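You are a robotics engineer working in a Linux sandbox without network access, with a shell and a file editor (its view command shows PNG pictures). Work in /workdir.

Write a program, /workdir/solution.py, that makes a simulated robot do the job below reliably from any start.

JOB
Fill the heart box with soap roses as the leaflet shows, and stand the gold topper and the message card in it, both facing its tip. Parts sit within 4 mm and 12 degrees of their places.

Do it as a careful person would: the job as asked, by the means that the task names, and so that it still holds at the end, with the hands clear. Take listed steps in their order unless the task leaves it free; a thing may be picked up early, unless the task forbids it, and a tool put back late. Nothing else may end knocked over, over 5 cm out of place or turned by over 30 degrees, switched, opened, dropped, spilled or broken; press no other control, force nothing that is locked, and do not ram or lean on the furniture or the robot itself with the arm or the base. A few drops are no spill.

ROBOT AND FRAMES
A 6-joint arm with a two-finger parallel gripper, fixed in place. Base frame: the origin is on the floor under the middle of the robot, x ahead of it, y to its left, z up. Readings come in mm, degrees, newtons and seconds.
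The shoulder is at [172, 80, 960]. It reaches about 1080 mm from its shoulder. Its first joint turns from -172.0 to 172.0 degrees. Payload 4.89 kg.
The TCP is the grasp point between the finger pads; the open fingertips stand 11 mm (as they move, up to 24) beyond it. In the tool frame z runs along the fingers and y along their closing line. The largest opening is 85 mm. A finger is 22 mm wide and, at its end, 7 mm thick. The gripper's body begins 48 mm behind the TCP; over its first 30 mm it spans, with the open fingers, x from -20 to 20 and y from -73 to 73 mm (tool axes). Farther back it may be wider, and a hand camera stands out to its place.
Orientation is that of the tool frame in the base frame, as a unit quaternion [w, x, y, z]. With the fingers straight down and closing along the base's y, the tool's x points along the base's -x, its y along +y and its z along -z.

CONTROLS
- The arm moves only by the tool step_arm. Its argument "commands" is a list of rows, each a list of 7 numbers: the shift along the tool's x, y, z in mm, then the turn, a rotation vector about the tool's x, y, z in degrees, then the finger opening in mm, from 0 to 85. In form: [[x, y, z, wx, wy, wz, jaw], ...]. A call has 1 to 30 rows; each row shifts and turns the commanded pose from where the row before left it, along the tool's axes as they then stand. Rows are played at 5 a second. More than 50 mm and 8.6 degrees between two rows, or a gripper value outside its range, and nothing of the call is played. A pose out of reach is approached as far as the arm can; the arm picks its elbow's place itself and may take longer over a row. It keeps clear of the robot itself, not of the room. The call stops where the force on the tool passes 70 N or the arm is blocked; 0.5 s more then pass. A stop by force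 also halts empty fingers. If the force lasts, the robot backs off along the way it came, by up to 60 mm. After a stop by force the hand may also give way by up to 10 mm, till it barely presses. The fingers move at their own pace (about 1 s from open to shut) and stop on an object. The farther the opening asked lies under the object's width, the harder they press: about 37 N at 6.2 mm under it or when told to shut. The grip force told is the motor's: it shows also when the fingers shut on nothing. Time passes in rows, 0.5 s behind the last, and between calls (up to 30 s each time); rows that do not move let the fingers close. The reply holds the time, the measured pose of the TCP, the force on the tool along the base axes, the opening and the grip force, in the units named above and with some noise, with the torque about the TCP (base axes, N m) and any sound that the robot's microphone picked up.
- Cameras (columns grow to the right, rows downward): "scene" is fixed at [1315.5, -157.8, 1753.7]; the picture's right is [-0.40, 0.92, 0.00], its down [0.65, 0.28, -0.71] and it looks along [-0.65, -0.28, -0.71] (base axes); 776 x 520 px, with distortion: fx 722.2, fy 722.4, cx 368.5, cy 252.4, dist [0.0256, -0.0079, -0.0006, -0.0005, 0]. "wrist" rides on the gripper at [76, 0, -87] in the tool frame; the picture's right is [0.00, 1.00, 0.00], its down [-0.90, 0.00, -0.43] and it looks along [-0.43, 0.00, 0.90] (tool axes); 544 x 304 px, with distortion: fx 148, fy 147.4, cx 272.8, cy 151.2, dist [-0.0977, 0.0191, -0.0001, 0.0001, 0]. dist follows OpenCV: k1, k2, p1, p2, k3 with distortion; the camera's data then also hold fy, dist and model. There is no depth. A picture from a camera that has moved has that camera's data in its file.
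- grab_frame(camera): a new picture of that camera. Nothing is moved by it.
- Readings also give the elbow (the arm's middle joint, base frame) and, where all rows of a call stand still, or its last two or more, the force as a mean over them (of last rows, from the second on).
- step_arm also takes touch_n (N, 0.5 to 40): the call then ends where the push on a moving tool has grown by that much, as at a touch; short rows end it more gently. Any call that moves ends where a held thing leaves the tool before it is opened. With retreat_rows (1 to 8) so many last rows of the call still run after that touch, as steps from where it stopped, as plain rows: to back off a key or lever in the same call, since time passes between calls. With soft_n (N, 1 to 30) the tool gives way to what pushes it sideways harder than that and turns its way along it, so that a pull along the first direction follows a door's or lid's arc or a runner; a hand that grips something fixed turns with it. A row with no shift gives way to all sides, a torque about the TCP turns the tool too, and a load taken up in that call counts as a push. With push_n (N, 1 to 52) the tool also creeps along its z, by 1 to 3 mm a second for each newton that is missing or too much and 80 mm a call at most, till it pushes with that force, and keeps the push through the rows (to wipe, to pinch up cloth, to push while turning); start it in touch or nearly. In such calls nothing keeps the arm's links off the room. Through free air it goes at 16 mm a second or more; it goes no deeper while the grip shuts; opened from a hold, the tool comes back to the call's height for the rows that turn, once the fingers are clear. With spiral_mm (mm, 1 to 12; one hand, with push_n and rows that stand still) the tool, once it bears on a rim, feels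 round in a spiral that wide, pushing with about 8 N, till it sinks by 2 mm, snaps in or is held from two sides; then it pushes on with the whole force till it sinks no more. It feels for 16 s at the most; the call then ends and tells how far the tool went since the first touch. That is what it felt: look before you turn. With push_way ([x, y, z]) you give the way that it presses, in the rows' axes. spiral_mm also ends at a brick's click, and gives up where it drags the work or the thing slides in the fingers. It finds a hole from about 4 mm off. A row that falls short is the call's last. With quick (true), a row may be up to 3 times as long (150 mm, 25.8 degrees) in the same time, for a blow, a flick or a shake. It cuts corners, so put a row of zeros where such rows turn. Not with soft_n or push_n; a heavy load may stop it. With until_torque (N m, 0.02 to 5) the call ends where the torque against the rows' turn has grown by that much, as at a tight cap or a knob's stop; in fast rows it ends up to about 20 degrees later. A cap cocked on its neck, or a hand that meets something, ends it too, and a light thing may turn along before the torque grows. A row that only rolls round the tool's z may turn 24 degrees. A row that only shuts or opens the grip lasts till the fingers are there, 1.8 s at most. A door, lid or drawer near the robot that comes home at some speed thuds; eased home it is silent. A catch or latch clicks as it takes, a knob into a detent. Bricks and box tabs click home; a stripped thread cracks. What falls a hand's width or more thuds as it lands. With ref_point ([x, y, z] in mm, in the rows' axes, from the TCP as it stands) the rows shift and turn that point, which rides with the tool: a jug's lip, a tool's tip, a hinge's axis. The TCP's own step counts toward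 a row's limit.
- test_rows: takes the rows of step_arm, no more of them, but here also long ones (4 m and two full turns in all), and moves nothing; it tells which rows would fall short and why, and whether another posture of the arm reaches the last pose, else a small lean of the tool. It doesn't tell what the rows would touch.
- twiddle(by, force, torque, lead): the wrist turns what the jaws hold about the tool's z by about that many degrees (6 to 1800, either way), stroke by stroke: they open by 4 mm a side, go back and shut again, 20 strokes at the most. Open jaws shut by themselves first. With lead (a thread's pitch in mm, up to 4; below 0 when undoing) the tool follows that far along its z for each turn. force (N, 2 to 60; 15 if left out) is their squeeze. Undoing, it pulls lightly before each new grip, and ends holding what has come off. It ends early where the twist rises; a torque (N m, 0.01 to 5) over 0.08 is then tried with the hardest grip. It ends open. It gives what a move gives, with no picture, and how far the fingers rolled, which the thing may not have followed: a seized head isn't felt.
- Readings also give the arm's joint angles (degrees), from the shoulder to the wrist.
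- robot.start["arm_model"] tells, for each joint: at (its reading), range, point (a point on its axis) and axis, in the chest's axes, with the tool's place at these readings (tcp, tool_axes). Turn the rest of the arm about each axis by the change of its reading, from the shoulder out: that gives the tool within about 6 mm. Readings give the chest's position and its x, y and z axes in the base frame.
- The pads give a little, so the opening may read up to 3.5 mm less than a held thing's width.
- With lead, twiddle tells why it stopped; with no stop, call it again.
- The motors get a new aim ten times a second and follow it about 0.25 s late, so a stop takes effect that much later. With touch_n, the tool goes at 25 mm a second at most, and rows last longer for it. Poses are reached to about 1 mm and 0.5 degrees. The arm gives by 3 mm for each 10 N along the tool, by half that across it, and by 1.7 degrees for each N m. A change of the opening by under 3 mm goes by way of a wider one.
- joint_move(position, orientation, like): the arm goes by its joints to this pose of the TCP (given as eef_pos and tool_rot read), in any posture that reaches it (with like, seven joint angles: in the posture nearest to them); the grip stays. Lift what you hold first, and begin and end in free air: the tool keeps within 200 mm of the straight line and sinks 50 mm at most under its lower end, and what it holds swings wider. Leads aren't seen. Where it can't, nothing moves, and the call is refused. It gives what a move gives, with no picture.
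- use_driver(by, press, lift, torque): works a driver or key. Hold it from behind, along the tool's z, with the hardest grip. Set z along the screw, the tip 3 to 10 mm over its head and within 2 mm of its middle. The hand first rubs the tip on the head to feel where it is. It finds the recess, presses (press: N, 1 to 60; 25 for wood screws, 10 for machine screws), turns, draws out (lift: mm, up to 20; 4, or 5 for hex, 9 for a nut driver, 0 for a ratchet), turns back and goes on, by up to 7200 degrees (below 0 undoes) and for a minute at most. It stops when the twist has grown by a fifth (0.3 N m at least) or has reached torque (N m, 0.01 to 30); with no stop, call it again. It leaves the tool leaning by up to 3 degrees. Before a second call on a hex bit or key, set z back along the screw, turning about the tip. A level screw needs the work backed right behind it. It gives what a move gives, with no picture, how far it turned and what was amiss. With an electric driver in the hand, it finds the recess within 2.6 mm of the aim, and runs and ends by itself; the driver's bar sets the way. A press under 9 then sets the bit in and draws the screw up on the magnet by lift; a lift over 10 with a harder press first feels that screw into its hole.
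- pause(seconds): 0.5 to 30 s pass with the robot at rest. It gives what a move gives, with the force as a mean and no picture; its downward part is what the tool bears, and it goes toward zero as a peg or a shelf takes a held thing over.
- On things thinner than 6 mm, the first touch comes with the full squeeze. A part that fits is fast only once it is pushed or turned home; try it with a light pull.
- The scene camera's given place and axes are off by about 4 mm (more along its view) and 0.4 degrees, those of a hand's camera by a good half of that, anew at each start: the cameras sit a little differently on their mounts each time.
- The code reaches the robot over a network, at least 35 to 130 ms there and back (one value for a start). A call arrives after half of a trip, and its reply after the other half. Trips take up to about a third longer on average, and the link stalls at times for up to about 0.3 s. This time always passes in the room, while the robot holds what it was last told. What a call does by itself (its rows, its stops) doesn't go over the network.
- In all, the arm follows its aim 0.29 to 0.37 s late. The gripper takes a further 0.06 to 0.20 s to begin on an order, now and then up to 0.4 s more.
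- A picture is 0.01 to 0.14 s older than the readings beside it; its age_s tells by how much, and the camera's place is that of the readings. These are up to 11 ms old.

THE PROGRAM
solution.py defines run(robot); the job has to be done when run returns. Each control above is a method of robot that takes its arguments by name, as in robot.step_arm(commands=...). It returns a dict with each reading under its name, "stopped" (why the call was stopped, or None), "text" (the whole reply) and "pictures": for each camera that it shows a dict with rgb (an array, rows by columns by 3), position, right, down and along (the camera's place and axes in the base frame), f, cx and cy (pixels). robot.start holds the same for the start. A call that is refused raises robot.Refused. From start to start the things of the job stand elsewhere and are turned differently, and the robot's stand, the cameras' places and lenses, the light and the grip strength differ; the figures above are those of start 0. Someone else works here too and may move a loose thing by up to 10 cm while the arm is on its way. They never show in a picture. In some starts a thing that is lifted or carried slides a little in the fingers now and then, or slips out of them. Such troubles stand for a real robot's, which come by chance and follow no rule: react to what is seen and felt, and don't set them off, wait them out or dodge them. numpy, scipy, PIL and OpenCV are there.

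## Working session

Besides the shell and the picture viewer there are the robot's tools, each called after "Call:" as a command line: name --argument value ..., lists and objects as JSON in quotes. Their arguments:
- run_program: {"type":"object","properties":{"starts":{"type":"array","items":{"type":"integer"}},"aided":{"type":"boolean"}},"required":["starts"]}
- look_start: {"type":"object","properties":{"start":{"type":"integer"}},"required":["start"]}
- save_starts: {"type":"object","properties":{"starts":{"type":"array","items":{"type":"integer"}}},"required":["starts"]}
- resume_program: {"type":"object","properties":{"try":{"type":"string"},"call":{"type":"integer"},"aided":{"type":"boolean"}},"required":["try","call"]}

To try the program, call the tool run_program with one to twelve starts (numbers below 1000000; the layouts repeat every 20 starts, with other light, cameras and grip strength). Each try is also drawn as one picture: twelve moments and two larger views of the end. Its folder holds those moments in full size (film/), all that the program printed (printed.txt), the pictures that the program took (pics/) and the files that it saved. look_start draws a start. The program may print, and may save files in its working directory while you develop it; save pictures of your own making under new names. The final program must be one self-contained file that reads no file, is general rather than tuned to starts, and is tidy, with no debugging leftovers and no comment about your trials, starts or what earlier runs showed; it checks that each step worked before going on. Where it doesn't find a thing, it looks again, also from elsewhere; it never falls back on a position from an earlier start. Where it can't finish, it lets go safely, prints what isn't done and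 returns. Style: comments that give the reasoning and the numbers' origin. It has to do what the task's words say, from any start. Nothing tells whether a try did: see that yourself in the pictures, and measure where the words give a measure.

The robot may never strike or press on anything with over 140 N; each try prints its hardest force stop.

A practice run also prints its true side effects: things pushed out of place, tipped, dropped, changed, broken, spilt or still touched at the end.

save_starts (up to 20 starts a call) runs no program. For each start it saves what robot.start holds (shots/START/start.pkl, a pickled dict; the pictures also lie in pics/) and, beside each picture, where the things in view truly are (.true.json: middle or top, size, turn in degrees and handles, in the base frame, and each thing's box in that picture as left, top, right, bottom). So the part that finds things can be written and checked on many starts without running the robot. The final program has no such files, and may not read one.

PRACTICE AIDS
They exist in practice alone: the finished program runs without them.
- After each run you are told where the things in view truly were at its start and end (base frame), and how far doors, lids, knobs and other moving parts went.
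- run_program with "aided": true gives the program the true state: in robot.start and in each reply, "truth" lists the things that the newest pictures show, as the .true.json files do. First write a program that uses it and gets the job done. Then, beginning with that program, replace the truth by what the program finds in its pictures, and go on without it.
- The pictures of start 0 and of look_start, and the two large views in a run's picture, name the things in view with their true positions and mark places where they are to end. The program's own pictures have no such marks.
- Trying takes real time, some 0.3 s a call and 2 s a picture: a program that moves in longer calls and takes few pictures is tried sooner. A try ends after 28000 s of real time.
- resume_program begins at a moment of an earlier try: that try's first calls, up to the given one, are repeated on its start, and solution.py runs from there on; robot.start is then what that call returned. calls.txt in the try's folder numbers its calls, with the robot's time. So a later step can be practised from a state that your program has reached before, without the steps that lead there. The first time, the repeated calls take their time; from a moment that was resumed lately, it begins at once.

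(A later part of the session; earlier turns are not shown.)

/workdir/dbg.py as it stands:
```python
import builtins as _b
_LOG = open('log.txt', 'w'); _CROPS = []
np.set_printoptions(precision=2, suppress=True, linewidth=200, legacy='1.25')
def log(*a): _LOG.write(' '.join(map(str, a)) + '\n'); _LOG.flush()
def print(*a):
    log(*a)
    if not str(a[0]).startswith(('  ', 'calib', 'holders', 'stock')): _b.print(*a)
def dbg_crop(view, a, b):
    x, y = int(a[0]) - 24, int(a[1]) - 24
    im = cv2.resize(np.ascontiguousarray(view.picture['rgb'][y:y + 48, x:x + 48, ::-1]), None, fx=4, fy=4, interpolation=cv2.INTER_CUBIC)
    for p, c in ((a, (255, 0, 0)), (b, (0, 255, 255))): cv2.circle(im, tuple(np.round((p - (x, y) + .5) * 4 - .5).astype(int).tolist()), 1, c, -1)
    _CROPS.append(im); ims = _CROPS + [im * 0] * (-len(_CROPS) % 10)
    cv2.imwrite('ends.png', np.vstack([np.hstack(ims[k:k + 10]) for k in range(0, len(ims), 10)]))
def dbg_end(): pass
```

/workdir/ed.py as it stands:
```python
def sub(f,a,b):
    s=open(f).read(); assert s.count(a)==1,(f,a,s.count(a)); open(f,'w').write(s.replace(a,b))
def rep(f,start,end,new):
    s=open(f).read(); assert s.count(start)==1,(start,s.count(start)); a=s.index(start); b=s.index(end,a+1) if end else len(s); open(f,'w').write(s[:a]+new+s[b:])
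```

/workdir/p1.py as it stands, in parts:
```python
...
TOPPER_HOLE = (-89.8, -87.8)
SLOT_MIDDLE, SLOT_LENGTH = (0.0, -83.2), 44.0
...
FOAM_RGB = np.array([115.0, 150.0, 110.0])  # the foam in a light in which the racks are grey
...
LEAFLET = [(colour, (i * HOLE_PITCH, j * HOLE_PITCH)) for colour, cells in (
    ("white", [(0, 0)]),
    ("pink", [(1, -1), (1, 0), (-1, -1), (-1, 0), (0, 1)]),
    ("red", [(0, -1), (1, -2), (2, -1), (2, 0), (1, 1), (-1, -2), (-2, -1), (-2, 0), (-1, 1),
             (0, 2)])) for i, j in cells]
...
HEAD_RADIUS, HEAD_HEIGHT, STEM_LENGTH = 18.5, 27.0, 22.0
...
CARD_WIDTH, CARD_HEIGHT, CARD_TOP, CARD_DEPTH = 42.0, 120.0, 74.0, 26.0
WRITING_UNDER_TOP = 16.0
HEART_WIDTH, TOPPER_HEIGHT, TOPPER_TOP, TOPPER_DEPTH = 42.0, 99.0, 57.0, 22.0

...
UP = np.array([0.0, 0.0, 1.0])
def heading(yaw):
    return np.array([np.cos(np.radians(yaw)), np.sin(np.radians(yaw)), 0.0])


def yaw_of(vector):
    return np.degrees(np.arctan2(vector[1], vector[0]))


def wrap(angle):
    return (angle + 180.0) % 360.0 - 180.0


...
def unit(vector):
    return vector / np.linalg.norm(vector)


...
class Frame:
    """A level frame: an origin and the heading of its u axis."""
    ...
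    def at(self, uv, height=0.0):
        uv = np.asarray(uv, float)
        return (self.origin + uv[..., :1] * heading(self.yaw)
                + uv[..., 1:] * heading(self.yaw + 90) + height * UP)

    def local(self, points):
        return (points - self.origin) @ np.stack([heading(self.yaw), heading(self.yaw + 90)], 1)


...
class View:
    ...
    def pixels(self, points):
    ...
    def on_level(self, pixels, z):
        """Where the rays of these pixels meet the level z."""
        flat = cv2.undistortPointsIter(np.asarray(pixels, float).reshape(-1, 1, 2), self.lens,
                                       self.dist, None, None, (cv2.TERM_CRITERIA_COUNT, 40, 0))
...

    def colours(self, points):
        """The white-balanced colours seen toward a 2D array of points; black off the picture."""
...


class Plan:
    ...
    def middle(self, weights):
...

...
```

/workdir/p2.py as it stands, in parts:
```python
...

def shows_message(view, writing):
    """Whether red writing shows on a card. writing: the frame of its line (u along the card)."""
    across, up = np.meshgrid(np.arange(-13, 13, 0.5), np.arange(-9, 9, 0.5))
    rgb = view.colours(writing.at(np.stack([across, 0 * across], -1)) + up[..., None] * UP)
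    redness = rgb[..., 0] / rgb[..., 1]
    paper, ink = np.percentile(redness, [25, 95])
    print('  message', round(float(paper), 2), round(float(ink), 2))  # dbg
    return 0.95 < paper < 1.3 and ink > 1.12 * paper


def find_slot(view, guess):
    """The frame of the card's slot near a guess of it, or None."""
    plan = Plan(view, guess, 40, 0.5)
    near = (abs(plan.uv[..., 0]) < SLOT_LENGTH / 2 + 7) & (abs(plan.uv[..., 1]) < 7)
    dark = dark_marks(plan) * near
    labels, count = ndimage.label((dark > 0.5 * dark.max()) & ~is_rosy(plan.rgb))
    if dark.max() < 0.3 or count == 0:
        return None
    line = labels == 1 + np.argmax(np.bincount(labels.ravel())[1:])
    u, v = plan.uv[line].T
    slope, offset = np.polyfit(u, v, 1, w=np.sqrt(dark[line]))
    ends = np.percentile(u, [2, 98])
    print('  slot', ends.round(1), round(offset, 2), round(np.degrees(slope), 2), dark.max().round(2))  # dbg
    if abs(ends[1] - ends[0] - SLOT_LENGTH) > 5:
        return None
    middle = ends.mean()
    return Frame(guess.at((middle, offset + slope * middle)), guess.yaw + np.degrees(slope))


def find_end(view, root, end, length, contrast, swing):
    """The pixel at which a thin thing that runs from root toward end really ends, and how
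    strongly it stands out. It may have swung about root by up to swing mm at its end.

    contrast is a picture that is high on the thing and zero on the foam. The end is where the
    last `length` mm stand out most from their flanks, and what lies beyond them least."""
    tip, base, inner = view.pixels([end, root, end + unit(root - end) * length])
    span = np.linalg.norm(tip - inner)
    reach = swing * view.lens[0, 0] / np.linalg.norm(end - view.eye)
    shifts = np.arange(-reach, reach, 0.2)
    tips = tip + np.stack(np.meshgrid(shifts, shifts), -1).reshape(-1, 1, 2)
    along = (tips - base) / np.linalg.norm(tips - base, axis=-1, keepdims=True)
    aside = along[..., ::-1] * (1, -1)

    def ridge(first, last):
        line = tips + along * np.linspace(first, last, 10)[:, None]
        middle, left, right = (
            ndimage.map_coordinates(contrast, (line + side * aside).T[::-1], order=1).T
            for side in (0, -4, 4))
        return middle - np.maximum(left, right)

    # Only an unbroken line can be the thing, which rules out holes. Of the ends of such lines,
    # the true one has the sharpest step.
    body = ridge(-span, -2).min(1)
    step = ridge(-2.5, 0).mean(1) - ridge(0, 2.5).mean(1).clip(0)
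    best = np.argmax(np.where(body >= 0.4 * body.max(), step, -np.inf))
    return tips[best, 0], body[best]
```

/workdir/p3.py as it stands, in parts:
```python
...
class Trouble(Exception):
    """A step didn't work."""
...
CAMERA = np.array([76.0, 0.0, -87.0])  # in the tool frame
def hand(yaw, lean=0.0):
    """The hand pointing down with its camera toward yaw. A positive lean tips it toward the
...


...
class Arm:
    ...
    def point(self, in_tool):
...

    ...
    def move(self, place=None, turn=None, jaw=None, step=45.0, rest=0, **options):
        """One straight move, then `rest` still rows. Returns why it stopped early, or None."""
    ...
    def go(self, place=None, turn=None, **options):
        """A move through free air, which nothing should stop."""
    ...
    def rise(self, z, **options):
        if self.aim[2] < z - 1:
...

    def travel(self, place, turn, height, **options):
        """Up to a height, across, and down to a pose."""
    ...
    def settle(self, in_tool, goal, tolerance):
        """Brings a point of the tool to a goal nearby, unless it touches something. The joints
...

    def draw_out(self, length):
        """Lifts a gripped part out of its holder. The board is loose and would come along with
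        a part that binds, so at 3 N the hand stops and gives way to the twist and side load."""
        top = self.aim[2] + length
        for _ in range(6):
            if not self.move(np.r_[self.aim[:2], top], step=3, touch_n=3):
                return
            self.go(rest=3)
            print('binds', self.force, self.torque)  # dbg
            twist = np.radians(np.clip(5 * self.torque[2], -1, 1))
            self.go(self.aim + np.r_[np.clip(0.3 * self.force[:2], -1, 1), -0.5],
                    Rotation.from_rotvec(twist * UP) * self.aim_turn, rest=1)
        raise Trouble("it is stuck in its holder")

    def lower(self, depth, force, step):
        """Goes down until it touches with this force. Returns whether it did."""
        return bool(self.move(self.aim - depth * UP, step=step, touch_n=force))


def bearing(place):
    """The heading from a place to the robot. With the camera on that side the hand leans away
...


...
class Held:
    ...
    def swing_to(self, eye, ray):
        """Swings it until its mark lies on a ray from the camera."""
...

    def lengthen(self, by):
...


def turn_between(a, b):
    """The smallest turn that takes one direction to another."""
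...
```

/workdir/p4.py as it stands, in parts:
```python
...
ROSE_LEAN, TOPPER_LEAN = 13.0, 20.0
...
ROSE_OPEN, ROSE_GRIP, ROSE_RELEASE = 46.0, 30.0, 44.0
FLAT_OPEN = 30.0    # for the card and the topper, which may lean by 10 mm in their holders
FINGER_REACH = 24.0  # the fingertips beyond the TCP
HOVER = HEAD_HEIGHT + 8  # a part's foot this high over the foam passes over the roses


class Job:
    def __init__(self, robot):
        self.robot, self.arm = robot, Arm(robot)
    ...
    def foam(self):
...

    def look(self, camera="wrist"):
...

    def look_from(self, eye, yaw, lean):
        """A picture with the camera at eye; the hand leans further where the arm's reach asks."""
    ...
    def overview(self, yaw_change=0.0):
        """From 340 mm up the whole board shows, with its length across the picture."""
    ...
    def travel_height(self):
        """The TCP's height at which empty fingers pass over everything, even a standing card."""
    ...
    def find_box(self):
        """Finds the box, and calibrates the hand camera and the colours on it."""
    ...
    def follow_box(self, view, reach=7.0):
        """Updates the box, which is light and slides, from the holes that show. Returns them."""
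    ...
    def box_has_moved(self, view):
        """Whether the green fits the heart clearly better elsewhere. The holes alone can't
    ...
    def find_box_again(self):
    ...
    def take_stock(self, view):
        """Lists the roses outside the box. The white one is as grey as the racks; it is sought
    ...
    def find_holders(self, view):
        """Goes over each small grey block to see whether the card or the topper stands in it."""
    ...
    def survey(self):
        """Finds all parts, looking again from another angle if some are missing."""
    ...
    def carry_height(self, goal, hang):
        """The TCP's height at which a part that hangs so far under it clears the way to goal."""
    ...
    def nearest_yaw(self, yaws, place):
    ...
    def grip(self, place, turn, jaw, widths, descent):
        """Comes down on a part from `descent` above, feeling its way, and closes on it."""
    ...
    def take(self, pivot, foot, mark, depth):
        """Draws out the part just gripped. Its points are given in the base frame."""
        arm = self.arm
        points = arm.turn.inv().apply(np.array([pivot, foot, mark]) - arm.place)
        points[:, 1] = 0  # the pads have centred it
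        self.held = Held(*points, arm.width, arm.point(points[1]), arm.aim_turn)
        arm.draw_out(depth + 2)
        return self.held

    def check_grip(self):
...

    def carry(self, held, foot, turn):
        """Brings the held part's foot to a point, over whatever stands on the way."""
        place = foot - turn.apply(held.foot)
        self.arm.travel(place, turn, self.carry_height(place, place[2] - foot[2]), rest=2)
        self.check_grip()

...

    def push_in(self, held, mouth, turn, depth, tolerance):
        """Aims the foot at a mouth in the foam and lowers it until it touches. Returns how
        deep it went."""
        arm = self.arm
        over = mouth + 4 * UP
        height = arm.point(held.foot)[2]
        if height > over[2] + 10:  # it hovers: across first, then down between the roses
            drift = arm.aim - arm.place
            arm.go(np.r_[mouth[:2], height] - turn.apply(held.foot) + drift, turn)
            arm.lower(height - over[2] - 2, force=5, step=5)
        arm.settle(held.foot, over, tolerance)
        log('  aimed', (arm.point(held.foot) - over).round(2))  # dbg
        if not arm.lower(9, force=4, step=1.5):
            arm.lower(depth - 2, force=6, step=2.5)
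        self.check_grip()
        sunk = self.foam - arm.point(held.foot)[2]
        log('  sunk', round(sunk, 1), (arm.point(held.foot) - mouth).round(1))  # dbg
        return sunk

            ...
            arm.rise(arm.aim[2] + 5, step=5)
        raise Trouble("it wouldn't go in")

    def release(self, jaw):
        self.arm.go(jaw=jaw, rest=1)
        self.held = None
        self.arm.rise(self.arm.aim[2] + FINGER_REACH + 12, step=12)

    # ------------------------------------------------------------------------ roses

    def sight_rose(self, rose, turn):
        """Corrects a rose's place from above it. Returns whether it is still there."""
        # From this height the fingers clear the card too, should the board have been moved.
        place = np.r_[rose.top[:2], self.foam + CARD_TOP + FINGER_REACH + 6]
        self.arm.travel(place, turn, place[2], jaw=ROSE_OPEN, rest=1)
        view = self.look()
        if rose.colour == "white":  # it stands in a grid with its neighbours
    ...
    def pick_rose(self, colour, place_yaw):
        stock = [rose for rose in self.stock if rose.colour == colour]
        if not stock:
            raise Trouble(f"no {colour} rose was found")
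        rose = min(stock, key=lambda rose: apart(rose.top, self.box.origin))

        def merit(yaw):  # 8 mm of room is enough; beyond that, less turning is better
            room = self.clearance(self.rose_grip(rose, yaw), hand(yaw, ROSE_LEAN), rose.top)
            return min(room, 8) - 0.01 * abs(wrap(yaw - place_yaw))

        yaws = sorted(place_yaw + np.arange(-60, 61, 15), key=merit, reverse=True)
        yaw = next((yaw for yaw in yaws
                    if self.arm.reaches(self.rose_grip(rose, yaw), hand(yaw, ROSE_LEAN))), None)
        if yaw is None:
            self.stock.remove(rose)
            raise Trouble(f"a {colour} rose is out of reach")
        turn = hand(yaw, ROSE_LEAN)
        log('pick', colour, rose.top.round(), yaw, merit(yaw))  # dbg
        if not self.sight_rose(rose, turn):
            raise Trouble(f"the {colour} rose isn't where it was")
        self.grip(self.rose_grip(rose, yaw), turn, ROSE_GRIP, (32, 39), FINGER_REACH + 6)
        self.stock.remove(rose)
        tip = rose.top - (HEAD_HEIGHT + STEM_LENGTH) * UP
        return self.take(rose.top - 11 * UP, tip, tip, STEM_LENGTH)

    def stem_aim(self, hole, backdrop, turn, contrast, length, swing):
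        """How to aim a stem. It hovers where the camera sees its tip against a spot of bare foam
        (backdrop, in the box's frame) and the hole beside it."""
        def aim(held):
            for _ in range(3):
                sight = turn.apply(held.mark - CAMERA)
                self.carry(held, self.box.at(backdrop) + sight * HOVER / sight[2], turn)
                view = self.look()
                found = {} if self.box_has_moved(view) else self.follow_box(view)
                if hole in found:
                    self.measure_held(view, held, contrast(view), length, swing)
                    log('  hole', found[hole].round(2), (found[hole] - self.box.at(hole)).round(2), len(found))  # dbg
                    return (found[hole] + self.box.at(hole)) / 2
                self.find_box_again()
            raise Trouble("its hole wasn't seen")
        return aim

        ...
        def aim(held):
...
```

View /workdir/v/a.png

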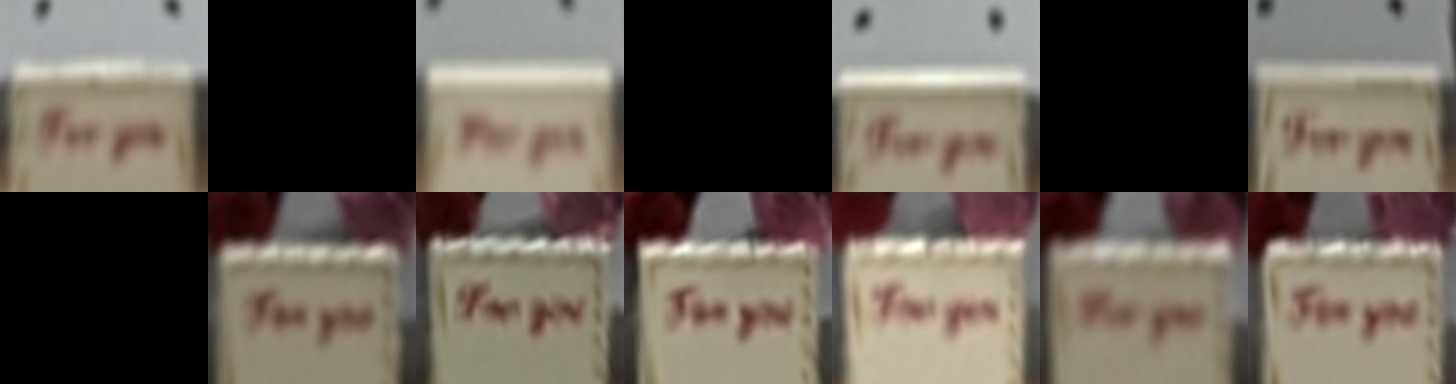

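```bash
cd /workdir && python3 - <<'E'
from ed import *
rep('p2.py','def shows_message','def find_slot','''def shows_message(view, top):
    """Whether red writing shows on a card. top: the frame of its top edge (u along it).
    The writing lies 10 to 25 mm under that edge and reads 1.14 or more; blank card, 1.01."""
    across, under = np.meshgrid(np.arange(-14, 14, 0.5), np.arange(8, 32, 0.5))
    rgb = view.colours(top.at(np.stack([across, 0 * across], -1)) - under[..., None] * UP)
    paper, ink = np.percentile((rgb[..., 0] + rgb[..., 2]) / (2 * rgb[..., 1]), [30, 97])
    print('  message', round(float(paper), 2), round(float(ink / paper), 3))  # dbg
    return 0.88 < paper < 1.05 and ink > 1.06 * paper


''')
sub('p1.py',"WRITING_UNDER_TOP = 16.0\n","")
sub('p2.py','''    return tips[best, 0], body[best]
''','''    # Sideways, the middle of the last few pixels is more exact than the best step.
    sides = np.linspace(-3, 3, 25)
    patch = (tips[best] + along[best] * np.linspace(-5, -1, 9)[:, None])[:, None] \\
        + aside[best] * sides[:, None]
    profile = ndimage.map_coordinates(contrast, patch.T[::-1], order=1).mean(1)
    weights = (profile - (profile.max() + max(profile[0], profile[-1])) / 2).clip(1e-9)
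    return tips[best, 0] + aside[best, 0] * np.average(sides, weights=weights), body[best]


def darkness(view):
    """A picture that is high on a dark green stem and zero on foam."""
    green = np.asarray(view.picture["rgb"], np.float32)[..., 1]
    return 1 - green / np.maximum(cv2.morphologyEx(green, cv2.MORPH_CLOSE, np.ones((11, 11))), 1)


def warmth(view):
    """A picture that is high on cream and gold and zero on foam, whether lit or shaded."""
    rgb = view.picture["rgb"] * view.balance / FOAM_RGB
    return (rgb[..., 0] - rgb[..., 1]).astype(np.float32)
''')
rep('p3.py','    def draw_out','    def lower','''    def give_way(self):
        """Yields a little to the twist and the side load on a part that binds in a slit."""
        self.go(rest=3)  # still rows give the load as a mean
        print('binds', self.force, self.torque)  # dbg
        twist = np.radians(np.clip(5 * self.torque[2], -1, 1))
        self.go(self.aim + np.r_[np.clip(0.3 * self.force[:2], -1, 1), 0],
                Rotation.from_rotvec(twist * UP) * self.aim_turn, rest=1)

    def draw_out(self, length):
        """Lifts a gripped part out of its holder. The board is loose and would come along with
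        a part that binds, so the pull is kept to 3 N."""
        top = self.aim[2] + length
        for _ in range(6):
            if not self.move(np.r_[self.aim[:2], top], step=3, touch_n=3):
                return
            self.give_way()
        raise Trouble("it is stuck in its holder")

''')
rep('p4.py','    def push_in','    # ------------------------------------------------------------------------ roses','''    def push_in(self, mouth, turn, depth, tolerance):
        """Aims the held part's foot at a mouth and lowers it until it touches, gently enough
        not to shift it in the fingers (13 N do). Returns how deep it went."""
        arm, held = self.arm, self.held

        def sunk():
            return mouth[2] - arm.point(held.foot)[2]

        if sunk() < -12:  # it hovers: across first, then down between the roses
            drift = arm.aim - arm.place
            arm.go(mouth - sunk() * UP - turn.apply(held.foot) + drift, turn)
            arm.lower(-sunk() - 5, force=5, step=5)
        arm.settle(held.foot, mouth + 2.5 * UP, tolerance)
        log('  aimed', (arm.point(held.foot) - mouth).round(2))  # dbg
        if not arm.lower(8, force=4, step=1.5):
            arm.lower(depth + 2 - sunk(), force=6, step=2.5)
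        for _ in range(2):
            if 4 < sunk() < depth - 2:
                arm.give_way()
                arm.lower(depth + 2 - sunk(), force=10, step=1.5)
        self.check_grip()
        log('  sunk', round(sunk(), 1), (arm.point(held.foot) - mouth).round(1))  # dbg
        return sunk()

    def seat(self, aim, turn, depth, tolerance, probes):
        """Gets the held part into the foam and returns how deep. aim() takes a look, measures
        the part and returns the mouth. After a miss it looks again, then also tries the probes,
        which are offsets in the box's frame."""
        arm, held = self.arm, self.held
        for attempt, probe in enumerate([(0, 0)] * 3 + probes):
            if attempt < 2 or attempt % 4 == 3:
                mouth = Frame(aim(), self.box.yaw)
            sunk = self.push_in(mouth.at(probe), self.upright(turn), depth, tolerance)
            if sunk > 4:
                print('seat', len(self.filled), 'try', attempt, 'sunk %.1f' % sunk, 'tilt %.1f' % np.degrees(turn_between(turn.apply(held.axis), -UP).magnitude())) if attempt or abs(sunk - depth) > 1.5 or turn_between(turn.apply(held.axis), -UP).magnitude() > .08 else None  # dbg
                return sunk
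            if sunk > -6:  # it stands on the foam, which tells how far it really hangs
                held.lengthen(-sunk)
            arm.rise(arm.aim[2] + 3, step=5)
        raise Trouble("it wouldn't go in")

    def release(self, jaw):
        self.arm.go(jaw=jaw, rest=1)
        self.held = None
        self.arm.rise(self.arm.aim[2] + FINGER_REACH + 12, step=12)

    def leave_seated(self, jaw, short, top):
        """Lets go of a part that went in but for `short` mm. If that is more than a tilt in the
        fingers explains, it is pressed home with the shut fingertips, which feel whether its
        top is then where it belongs."""
        arm = self.arm
        self.release(jaw)
        if short < 2 and not DBG_PRESS: return  # dbg
        if short < 2:
            if not DBG_PRESS:  # dbg
                return  # dbg
        arm.go(top + (FINGER_REACH + short + 8) * UP, hand(yaw_of(arm.turn.apply([1, 0, 0]))))
        arm.go(jaw=0)
        arm.lower(short + 10, force=9, step=1.5)
        proud = arm.place[2] - FINGER_REACH - top[2]
        print('pressed', round(short, 1), round(proud, 1))  # dbg
        arm.rise(arm.aim[2] + 15, step=8)
        if proud > 3:
            raise Trouble(f"it stands {proud:.0f} mm too high")

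''')
rep('p4.py','    def carry(self','    def push_in','''    def carry(self, foot, turn):
        """Brings the held part's foot to a point, over whatever stands on the way."""
        place = foot - turn.apply(self.held.foot)
        self.arm.travel(place, turn, self.carry_height(place, place[2] - foot[2]), rest=2)
        self.check_grip()

    def measure_held(self, view, contrast, length, swing):
        """Finds the held part's mark against the foam, and so how the part hangs."""
        arm, held = self.arm, self.held
        root = held.mark - (held.foot - held.pivot)
        pixel, strength = find_end(view, arm.point(root), arm.point(held.mark), length,
                                   contrast(view), swing)
        log('  end', (pixel - view.pixels(arm.point(held.mark))).round(2), round(float(strength), 2))  # dbg
        dbg_crop(view, view.pixels(arm.point(held.mark)), pixel)  # dbg
        if strength > 0.06:  # the parts give 0.15 and more; unseen, it is taken to hang as gripped
            ray = unit(view.on_level(pixel, self.foam)[0] - view.eye)
            before = held.foot  # dbg
            held.swing_to(arm.turn.inv().apply(view.eye - arm.place), arm.turn.inv().apply(ray))
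            log('  foot moved', (held.foot - before).round(2))  # dbg

    def upright(self, turn):
        """The hand's turn, tipped by up to 12 degrees so that a part that has swung is upright."""
        tilt = turn_between(turn.apply(self.held.axis), -UP).as_rotvec()
        angle = np.degrees(np.linalg.norm(tilt))
        return turn if angle < 2 else Rotation.from_rotvec(tilt * min(1, 12 / angle)) * turn

''')
sub('p4.py',"        arm.draw_out(depth + 2)\n        return self.held\n","        arm.draw_out(depth + 2)\n")
sub('p4.py',"        return self.take(rose.top","        self.take(rose.top")
rep('p4.py','    def stem_aim',None,'''    def aim_stem(self, hole, backdrop, turn, contrast, swing):
        """Hovers where the camera sees the stem's tip against a spot of bare foam (backdrop, in
        the box's frame) and the hole beside it. Measures both and returns the hole."""
        for _ in range(3):
            sight = turn.apply(self.held.mark - CAMERA)
            self.carry(self.box.at(backdrop) + sight * HOVER / sight[2], turn)
            view = self.look()
            found = {} if self.box_has_moved(view) else self.follow_box(view)
            if hole in found:
                self.measure_held(view, contrast, 10, swing)
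                log('  hole', found[hole].round(2), (found[hole] - self.box.at(hole)).round(2), len(found))  # dbg
                return (found[hole] + self.box.at(hole)) / 2
            self.find_box_again()
        raise Trouble("its hole wasn't seen")

    def plant_rose(self, colour, hole):
        # On a diagonal of the grid the fingers have room between the neighbouring heads.
        yaw = self.nearest_yaw(self.box.yaw + np.array([45, 135, 225, 315]), self.box.origin)
        turn, backdrop = hand(yaw, ROSE_LEAN), hole - 20 * heading(yaw - self.box.yaw)[:2]
        self.pick_rose(colour, yaw)
        sunk = self.seat(lambda: self.aim_stem(hole, backdrop, turn, darkness, 11),
                         turn, STEM_LENGTH, 0.6, ROUND_PROBES)
        self.filled.add(hole)
        self.leave_seated(ROSE_RELEASE, STEM_LENGTH - sunk, self.box.at(hole, HEAD_HEIGHT))

    # ------------------------------------------------------------------------ card and topper

    def message_shows_toward(self, top, side):
        """Looks at a standing card from one side. top: the frame of its top edge."""
        self.arm.go(jaw=85)
        view = self.look_from(top.origin + 150 * heading(side) + 112 * UP, side, 20)
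        return shows_message(view, top)

    def aim_card(self, turn):
        """Measures the slot from straight above, then the card's near corner against the foam
        just beside the slot. Returns the slot's middle."""
        for _ in range(3):
            guess = Frame(self.box.at(SLOT_MIDDLE), self.box.yaw)
            self.carry(guess.origin + HOVER * UP - turn.apply(CAMERA * (1, 0, 0)), turn)
            view = self.look()
            slot = None if self.box_has_moved(view) else find_slot(view, guess)
            if slot:
                self.box = Frame(self.box.origin + slot.origin - guess.origin, self.box.yaw)
                self.carry(slot.at((0, 5), HOVER), turn)
                self.measure_held(self.look(), warmth, 50, 18)
                return slot.origin
            self.find_box_again()
        raise Trouble("its slot wasn't seen")

    def stand_card(self):
        if not self.holder:
            raise Trouble("it wasn't found")
        top = Frame(np.r_[self.holder.origin[:2], self.foam + CARD_TOP], self.holder.yaw)
        side = self.nearest_yaw(top.yaw + np.array([90, -90]), top.origin)
        facing = side if self.message_shows_toward(top, side) else side + 180
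        swing = self.box.yaw + 90 - facing  # this turns the message toward the box's tip
        yaw = min(top.yaw + np.array([0, 180]), key=lambda yaw: max(
            abs(wrap(yaw - bearing(top.origin))), abs(wrap(yaw + swing - bearing(self.box.origin)))))
        self.arm.travel(top.origin + 45 * UP, hand(yaw), self.travel_height(), jaw=FLAT_OPEN)
        self.grip(top.origin, hand(yaw), 0, (0.7, 4), FINGER_REACH + 6)
        self.holder = None
        foot = top.origin - CARD_HEIGHT * UP
        self.take(top.origin - 11 * UP, foot, foot + CARD_WIDTH / 2 * heading(yaw), 16)
        turn = hand(yaw + swing)
        sunk = self.seat(lambda: self.aim_card(turn), turn, CARD_DEPTH, 0.35, SLOT_PROBES)
        self.card_stands = True
        self.leave_seated(FLAT_OPEN, CARD_DEPTH - sunk,
                          self.box.at(SLOT_MIDDLE, CARD_HEIGHT - CARD_DEPTH))

    def stand_topper(self):
        if not self.topper:
            raise Trouble("it wasn't found")
        top = np.r_[self.topper.origin[:2], self.foam + TOPPER_TOP]
        yaw = self.nearest_yaw(self.topper.yaw + np.array([0, 180]), top)
        place = top - 3 * UP + 11 * np.tan(np.radians(TOPPER_LEAN)) * heading(yaw)
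        turn = hand(yaw, TOPPER_LEAN)
        self.arm.travel(place + 45 * UP, turn, self.travel_height(), jaw=FLAT_OPEN)
        self.grip(place, turn, 0, (1.5, 5), FINGER_REACH + 8)
        self.topper = None
        foot = top - TOPPER_HEIGHT * UP
        self.take(top - 14 * UP, foot, foot, TOPPER_DEPTH)
        # Its two faces are alike, so it only has to stand across the box.
        yaw = self.nearest_yaw(self.box.yaw + np.array([0, 180]), self.box.origin)
        turn, backdrop = hand(yaw, TOPPER_LEAN), np.add(TOPPER_HOLE, (0, -14))
        sunk = self.seat(lambda: self.aim_stem(TOPPER_HOLE, backdrop, turn, warmth, 16),
                         turn, TOPPER_DEPTH, 0.5, ROUND_PROBES)
        self.filled.add(TOPPER_HOLE)
        self.leave_seated(FLAT_OPEN, TOPPER_DEPTH - sunk,
                          self.box.at(TOPPER_HOLE, TOPPER_HEIGHT - TOPPER_DEPTH))


def run(robot):
    job = Job(robot)
    job.find_box()
    job.survey()
    steps = [(f"{c} rose", lambda c=c, h=h: job.plant_rose(c, h)) for c, h in LEAFLET] + [("card", job.stand_card), ("topper", job.stand_topper)]
    for name, step in steps:
        for attempt in range(2):
            try:
                step()
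                break
            except Trouble as why:
                print('TROUBLE', name, why, job.arm.place, job.held and job.held.home)
                job.arm.rise(job.arm.aim[2] + 40); job.look(); job.look('scene')
                if job.held and not isinstance(why, Slipped): return
                job.held = None
                job.arm.go(jaw=85)
                job.find_box_again()
                view = job.overview()
                job.take_stock(view)
                job.find_holders(view)
    job.message_shows_toward(Frame(job.box.at(SLOT_MIDDLE, CARD_HEIGHT - CARD_DEPTH), job.box.yaw), job.box.yaw + 90)
    job.overview()
    dbg_end(job)  # dbg
''')
sub('p4.py','''HOVER = HEAD_HEIGHT + 8  # a part's foot this high over the foam passes over the roses
''','''HOVER = HEAD_HEIGHT + 8  # a part's foot this high over the foam passes over the roses
# A hole takes a stem from 2 mm off; the slot takes the card from 1 mm along it and 0.5 across.
ROUND_PROBES = [2.2 * heading(angle)[:2] for angle in (0, 180, 90, 270, 45, 225, 135, 315)]
SLOT_PROBES = [(u, v) for u in (0, 1.5, -1.5, 3, -3) for v in (0.7, -0.7, 0, 0.35)]
''')
sub('p4.py','''        if short < 2 and not DBG_PRESS: return  # dbg
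        if short < 2:
            if not DBG_PRESS:  # dbg
                return  # dbg
''','''        short = max(short, DBG_PRESS(self))  # dbg
        if short < 2.5:
            return
''')
sub('dbg.py','def dbg_end(): pass','''def DBG_PRESS(job): return 2.6 if len(job.filled) > 15 else -9
def dbg_end(job):
    r = job.robot.grab_frame(camera='scene')
    for t in r.get('truth', {}).get('things', []) if isinstance(r.get('truth'), dict) else r.get('truth', []):
        if 'rose' not in t['name']: _b.print(t['name'], job.box.local(np.array(t['centre'])), t['centre'][2], t['yaw'], t['tilt'], t['foot_top_z'])
''')
E
python3 build.py
```

```text
(no output)
```

Call:
run_program --starts '[3,4,5,6]' --aided true

```text
start 3: the program ran to its end; ended at 675 s after 468 calls; force stops 0; side effects: none; picture: runs/015_start3/film.png
truly, at the start (base frame, mm): red soap rose middle [700.0, -580.0, 776.0], turned 180.0 degrees; red soap rose middle [816.0, -580.0, 776.0], turned 180.0 degrees; red soap rose middle [758.0, -522.0, 776.0], turned 180.0 degrees; pink soap rose middle [758.0, -580.0, 776.0], turned 180.0 degrees; red soap rose middle [700.0, -464.0, 776.0], turned 180.0 degrees; pink soap rose middle [816.0, -522.0, 776.0], turned 180.0 degrees; red soap rose middle [816.0, -464.0, 776.0], turned 180.0 degrees; red soap rose middle [262.0, -580.0, 776.0], turned 180.0 degrees; pink soap rose middle [320.0, -580.0, 776.0], turned 180.0 degrees; white soap rose middle [700.0, -522.0, 776.0], turned 180.0 degrees; pink soap rose middle [262.0, -522.0, 776.0], turned 180.0 degrees; red soap rose middle [204.0, -580.0, 776.0], turned 180.0 degrees; red soap rose middle [204.0, -522.0, 776.0], turned 180.0 degrees; pink soap rose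 middle [262.0, -464.0, 776.0], turned 180.0 degrees; red soap rose middle [320.0, -464.0, 776.0], turned 180.0 degrees; red soap rose middle [204.0, -464.0, 776.0], turned 180.0 degrees
truly, at the end (base frame, mm): red soap rose middle [599.0, -534.0, 796.0], turned 179.0 degrees; red soap rose middle [509.0, -390.0, 796.0], turned 179.0 degrees; red soap rose middle [601.0, -487.0, 796.0], turned 179.0 degrees; pink soap rose middle [460.0, -484.0, 796.0], turned 178.0 degrees; red soap rose middle [551.0, -580.0, 796.0], turned 119.0 degrees; pink soap rose middle [508.0, -438.0, 796.0], turned 178.0 degrees; red soap rose middle [412.0, -482.0, 796.0], turned 180.0 degrees; red soap rose middle [556.0, -439.0, 796.0], turned 165.0 degrees; pink soap rose middle [552.0, -533.0, 796.0], turned 178.0 degrees; white soap rose middle [507.0, -484.0, 796.0], turned 179.0 degrees; pink soap rose middle [459.0, -530.0, 796.0], turned 178.0 degrees; red soap rose middle [461.0, -436.0, 796.0], turned 179.0 degrees; red soap rose middle [411.0, -528.0, 796.0], turned 179.0 degrees; pink soap rose middle [553.0, -485.0, 796.0], turned 119.0 degrees; red soap rose middle [505.0, -531.0, 796.0], turned -122.0 degrees; red soap rose middle [457.0, -577.0, 796.0], turned 180.0 degrees
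pressed 2.6 -0.5
pressed 2.6 -0.9
pressed 2.6 0.1

start 4: the program ran to its end; ended at 686 s after 504 calls; force stops 0; side effects: none; picture: runs/015_start4/film.png
truly, at the start (base frame, mm): red soap rose middle [700.0, -580.0, 776.0], turned 180.0 degrees; red soap rose middle [816.0, -580.0, 776.0], turned 180.0 degrees; red soap rose middle [758.0, -522.0, 776.0], turned 180.0 degrees; pink soap rose middle [758.0, -580.0, 776.0], turned 180.0 degrees; red soap rose middle [700.0, -464.0, 776.0], turned 180.0 degrees; pink soap rose middle [816.0, -522.0, 776.0], turned 180.0 degrees; red soap rose middle [816.0, -464.0, 776.0], turned 180.0 degrees; red soap rose middle [262.0, -580.0, 776.0], turned 180.0 degrees; pink soap rose middle [320.0, -580.0, 776.0], turned 180.0 degrees; white soap rose middle [700.0, -522.0, 776.0], turned 180.0 degrees; pink soap rose middle [262.0, -522.0, 776.0], turned 180.0 degrees; red soap rose middle [204.0, -580.0, 776.0], turned 180.0 degrees; red soap rose middle [204.0, -522.0, 776.0], turned 180.0 degrees; pink soap rose middle [262.0, -464.0, 776.0], turned 180.0 degrees; red soap rose middle [320.0, -464.0, 776.0], turned 180.0 degrees; red soap rose middle [204.0, -464.0, 776.0], turned 180.0 degrees
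truly, at the end (base frame, mm): red soap rose middle [600.0, -526.0, 796.0], turned -178.0 degrees; red soap rose middle [502.0, -389.0, 796.0], turned -180.0 degrees; red soap rose middle [599.0, -480.0, 796.0], turned -179.0 degrees; pink soap rose middle [458.0, -484.0, 796.0], turned -178.0 degrees; red soap rose middle [555.0, -575.0, 796.0], turned 121.0 degrees; pink soap rose middle [503.0, -437.0, 796.0], turned -178.0 degrees; red soap rose middle [411.0, -486.0, 796.0], turned -178.0 degrees; red soap rose middle [549.0, -435.0, 796.0], turned 166.0 degrees; pink soap rose middle [553.0, -528.0, 796.0], turned -178.0 degrees; white soap rose middle [505.0, -483.0, 796.0], turned -178.0 degrees; pink soap rose middle [460.0, -531.0, 796.0], turned -178.0 degrees; red soap rose middle [456.0, -439.0, 796.0], turned -179.0 degrees; red soap rose middle [412.0, -533.0, 796.0], turned -178.0 degrees; pink soap rose middle [552.0, -481.0, 796.0], turned 122.0 degrees; red soap rose middle [507.0, -530.0, 796.0], turned -118.0 degrees; red soap rose middle [462.0, -578.0, 796.0], turned -178.0 degrees
seat 5 try 0 sunk 22.6 tilt 6.2
binds [-0.4 -3.3  0.3] [-0.18 -0.03 -0.04]
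pressed 2.6 -0.7
seat 16 try 2 sunk 25.7 tilt 0.6
pressed 2.6 -0.9
seat 16 try 0 sunk 20.1 tilt 1.3
pressed 2.6 0.2

start 5: the program ran to its end; ended at 839 s after 608 calls; force stops 0; side effects: rose card is still touched; picture: runs/015_start5/film.png
truly, at the start (base frame, mm): red soap rose middle [700.0, -580.0, 776.0], turned 180.0 degrees; red soap rose middle [816.0, -580.0, 776.0], turned 180.0 degrees; red soap rose middle [758.0, -522.0, 776.0], turned 180.0 degrees; pink soap rose middle [758.0, -580.0, 776.0], turned 180.0 degrees; red soap rose middle [700.0, -464.0, 776.0], turned 180.0 degrees; pink soap rose middle [816.0, -522.0, 776.0], turned 180.0 degrees; red soap rose middle [816.0, -464.0, 776.0], turned 180.0 degrees; red soap rose middle [262.0, -580.0, 776.0], turned 180.0 degrees; pink soap rose middle [320.0, -580.0, 776.0], turned 180.0 degrees; white soap rose middle [700.0, -522.0, 776.0], turned 180.0 degrees; pink soap rose middle [262.0, -522.0, 776.0], turned 180.0 degrees; red soap rose middle [204.0, -580.0, 776.0], turned 180.0 degrees; red soap rose middle [204.0, -522.0, 776.0], turned 180.0 degrees; pink soap rose middle [262.0, -464.0, 776.0], turned 180.0 degrees; red soap rose middle [320.0, -464.0, 776.0], turned 180.0 degrees; red soap rose middle [204.0, -464.0, 776.0], turned 180.0 degrees
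truly, at the end (base frame, mm): red soap rose middle [602.0, -534.0, 796.0], turned -179.0 degrees; red soap rose middle [506.0, -394.0, 796.0], turned -180.0 degrees; red soap rose middle [601.0, -486.0, 796.0], turned -178.0 degrees; pink soap rose middle [461.0, -489.0, 796.0], turned -179.0 degrees; red soap rose middle [556.0, -581.0, 796.0], turned 121.0 degrees; pink soap rose middle [507.0, -442.0, 796.0], turned -179.0 degrees; red soap rose middle [413.0, -491.0, 796.0], turned -179.0 degrees; red soap rose middle [553.0, -441.0, 796.0], turned -179.0 degrees; pink soap rose middle [556.0, -535.0, 796.0], turned -179.0 degrees; white soap rose middle [508.0, -488.0, 796.0], turned -179.0 degrees; pink soap rose middle [461.0, -536.0, 796.0], turned -179.0 degrees; red soap rose middle [459.0, -443.0, 796.0], turned -180.0 degrees; red soap rose middle [414.0, -538.0, 796.0], turned -179.0 degrees; pink soap rose middle [554.0, -487.0, 796.0], turned 121.0 degrees; red soap rose middle [508.0, -535.0, 796.0], turned -119.0 degrees; red soap rose middle [462.0, -583.0, 796.0], turned -179.0 degrees
pressed 2.6 -0.4
TROUBLE card it wouldn't go in [ 506.2 -571.4  916.7] [ 283.87 -379.96  748.09]

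start 6: the program ran to its end; ended at 605 s after 422 calls; force stops 0; side effects: none; picture: runs/015_start6/film.png
truly, at the start (base frame, mm): red soap rose middle [700.0, -580.0, 776.0], turned 180.0 degrees; red soap rose middle [816.0, -580.0, 776.0], turned 180.0 degrees; red soap rose middle [758.0, -522.0, 776.0], turned 180.0 degrees; pink soap rose middle [758.0, -580.0, 776.0], turned 180.0 degrees; red soap rose middle [700.0, -464.0, 776.0], turned 180.0 degrees; pink soap rose middle [816.0, -522.0, 776.0], turned 180.0 degrees; red soap rose middle [816.0, -464.0, 776.0], turned 180.0 degrees; red soap rose middle [262.0, -580.0, 776.0], turned 180.0 degrees; pink soap rose middle [320.0, -580.0, 776.0], turned 180.0 degrees; white soap rose middle [700.0, -522.0, 776.0], turned 180.0 degrees; pink soap rose middle [262.0, -522.0, 776.0], turned 180.0 degrees; red soap rose middle [204.0, -580.0, 776.0], turned 180.0 degrees; red soap rose middle [204.0, -522.0, 776.0], turned 180.0 degrees; pink soap rose middle [262.0, -464.0, 776.0], turned 180.0 degrees; red soap rose middle [320.0, -464.0, 776.0], turned 180.0 degrees; red soap rose middle [204.0, -464.0, 776.0], turned 180.0 degrees
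truly, at the end (base frame, mm): red soap rose middle [606.0, -531.0, 796.0], turned -180.0 degrees; red soap rose middle [511.0, -390.0, 796.0], turned -180.0 degrees; red soap rose middle [606.0, -484.0, 796.0], turned -179.0 degrees; pink soap rose middle [465.0, -483.0, 796.0], turned -180.0 degrees; red soap rose middle [558.0, -577.0, 796.0], turned -135.0 degrees; pink soap rose middle [511.0, -436.0, 796.0], turned -180.0 degrees; red soap rose middle [417.0, -531.0, 796.0], turned -180.0 degrees; red soap rose middle [558.0, -436.0, 796.0], turned 165.0 degrees; pink soap rose middle [559.0, -531.0, 796.0], turned -180.0 degrees; white soap rose middle [511.0, -484.0, 796.0], turned -179.0 degrees; pink soap rose middle [465.0, -531.0, 796.0], turned -180.0 degrees; red soap rose middle [464.0, -438.0, 796.0], turned -180.0 degrees; red soap rose middle [418.0, -485.0, 796.0], turned 180.0 degrees; pink soap rose middle [558.0, -484.0, 796.0], turned 120.0 degrees; red soap rose middle [511.0, -530.0, 796.0], turned -119.0 degrees; red soap rose middle [465.0, -578.0, 796.0], turned -180.0 degrees
pressed 2.6 -0.8
pressed 2.6 -2.4
pressed 2.6 0.0
```

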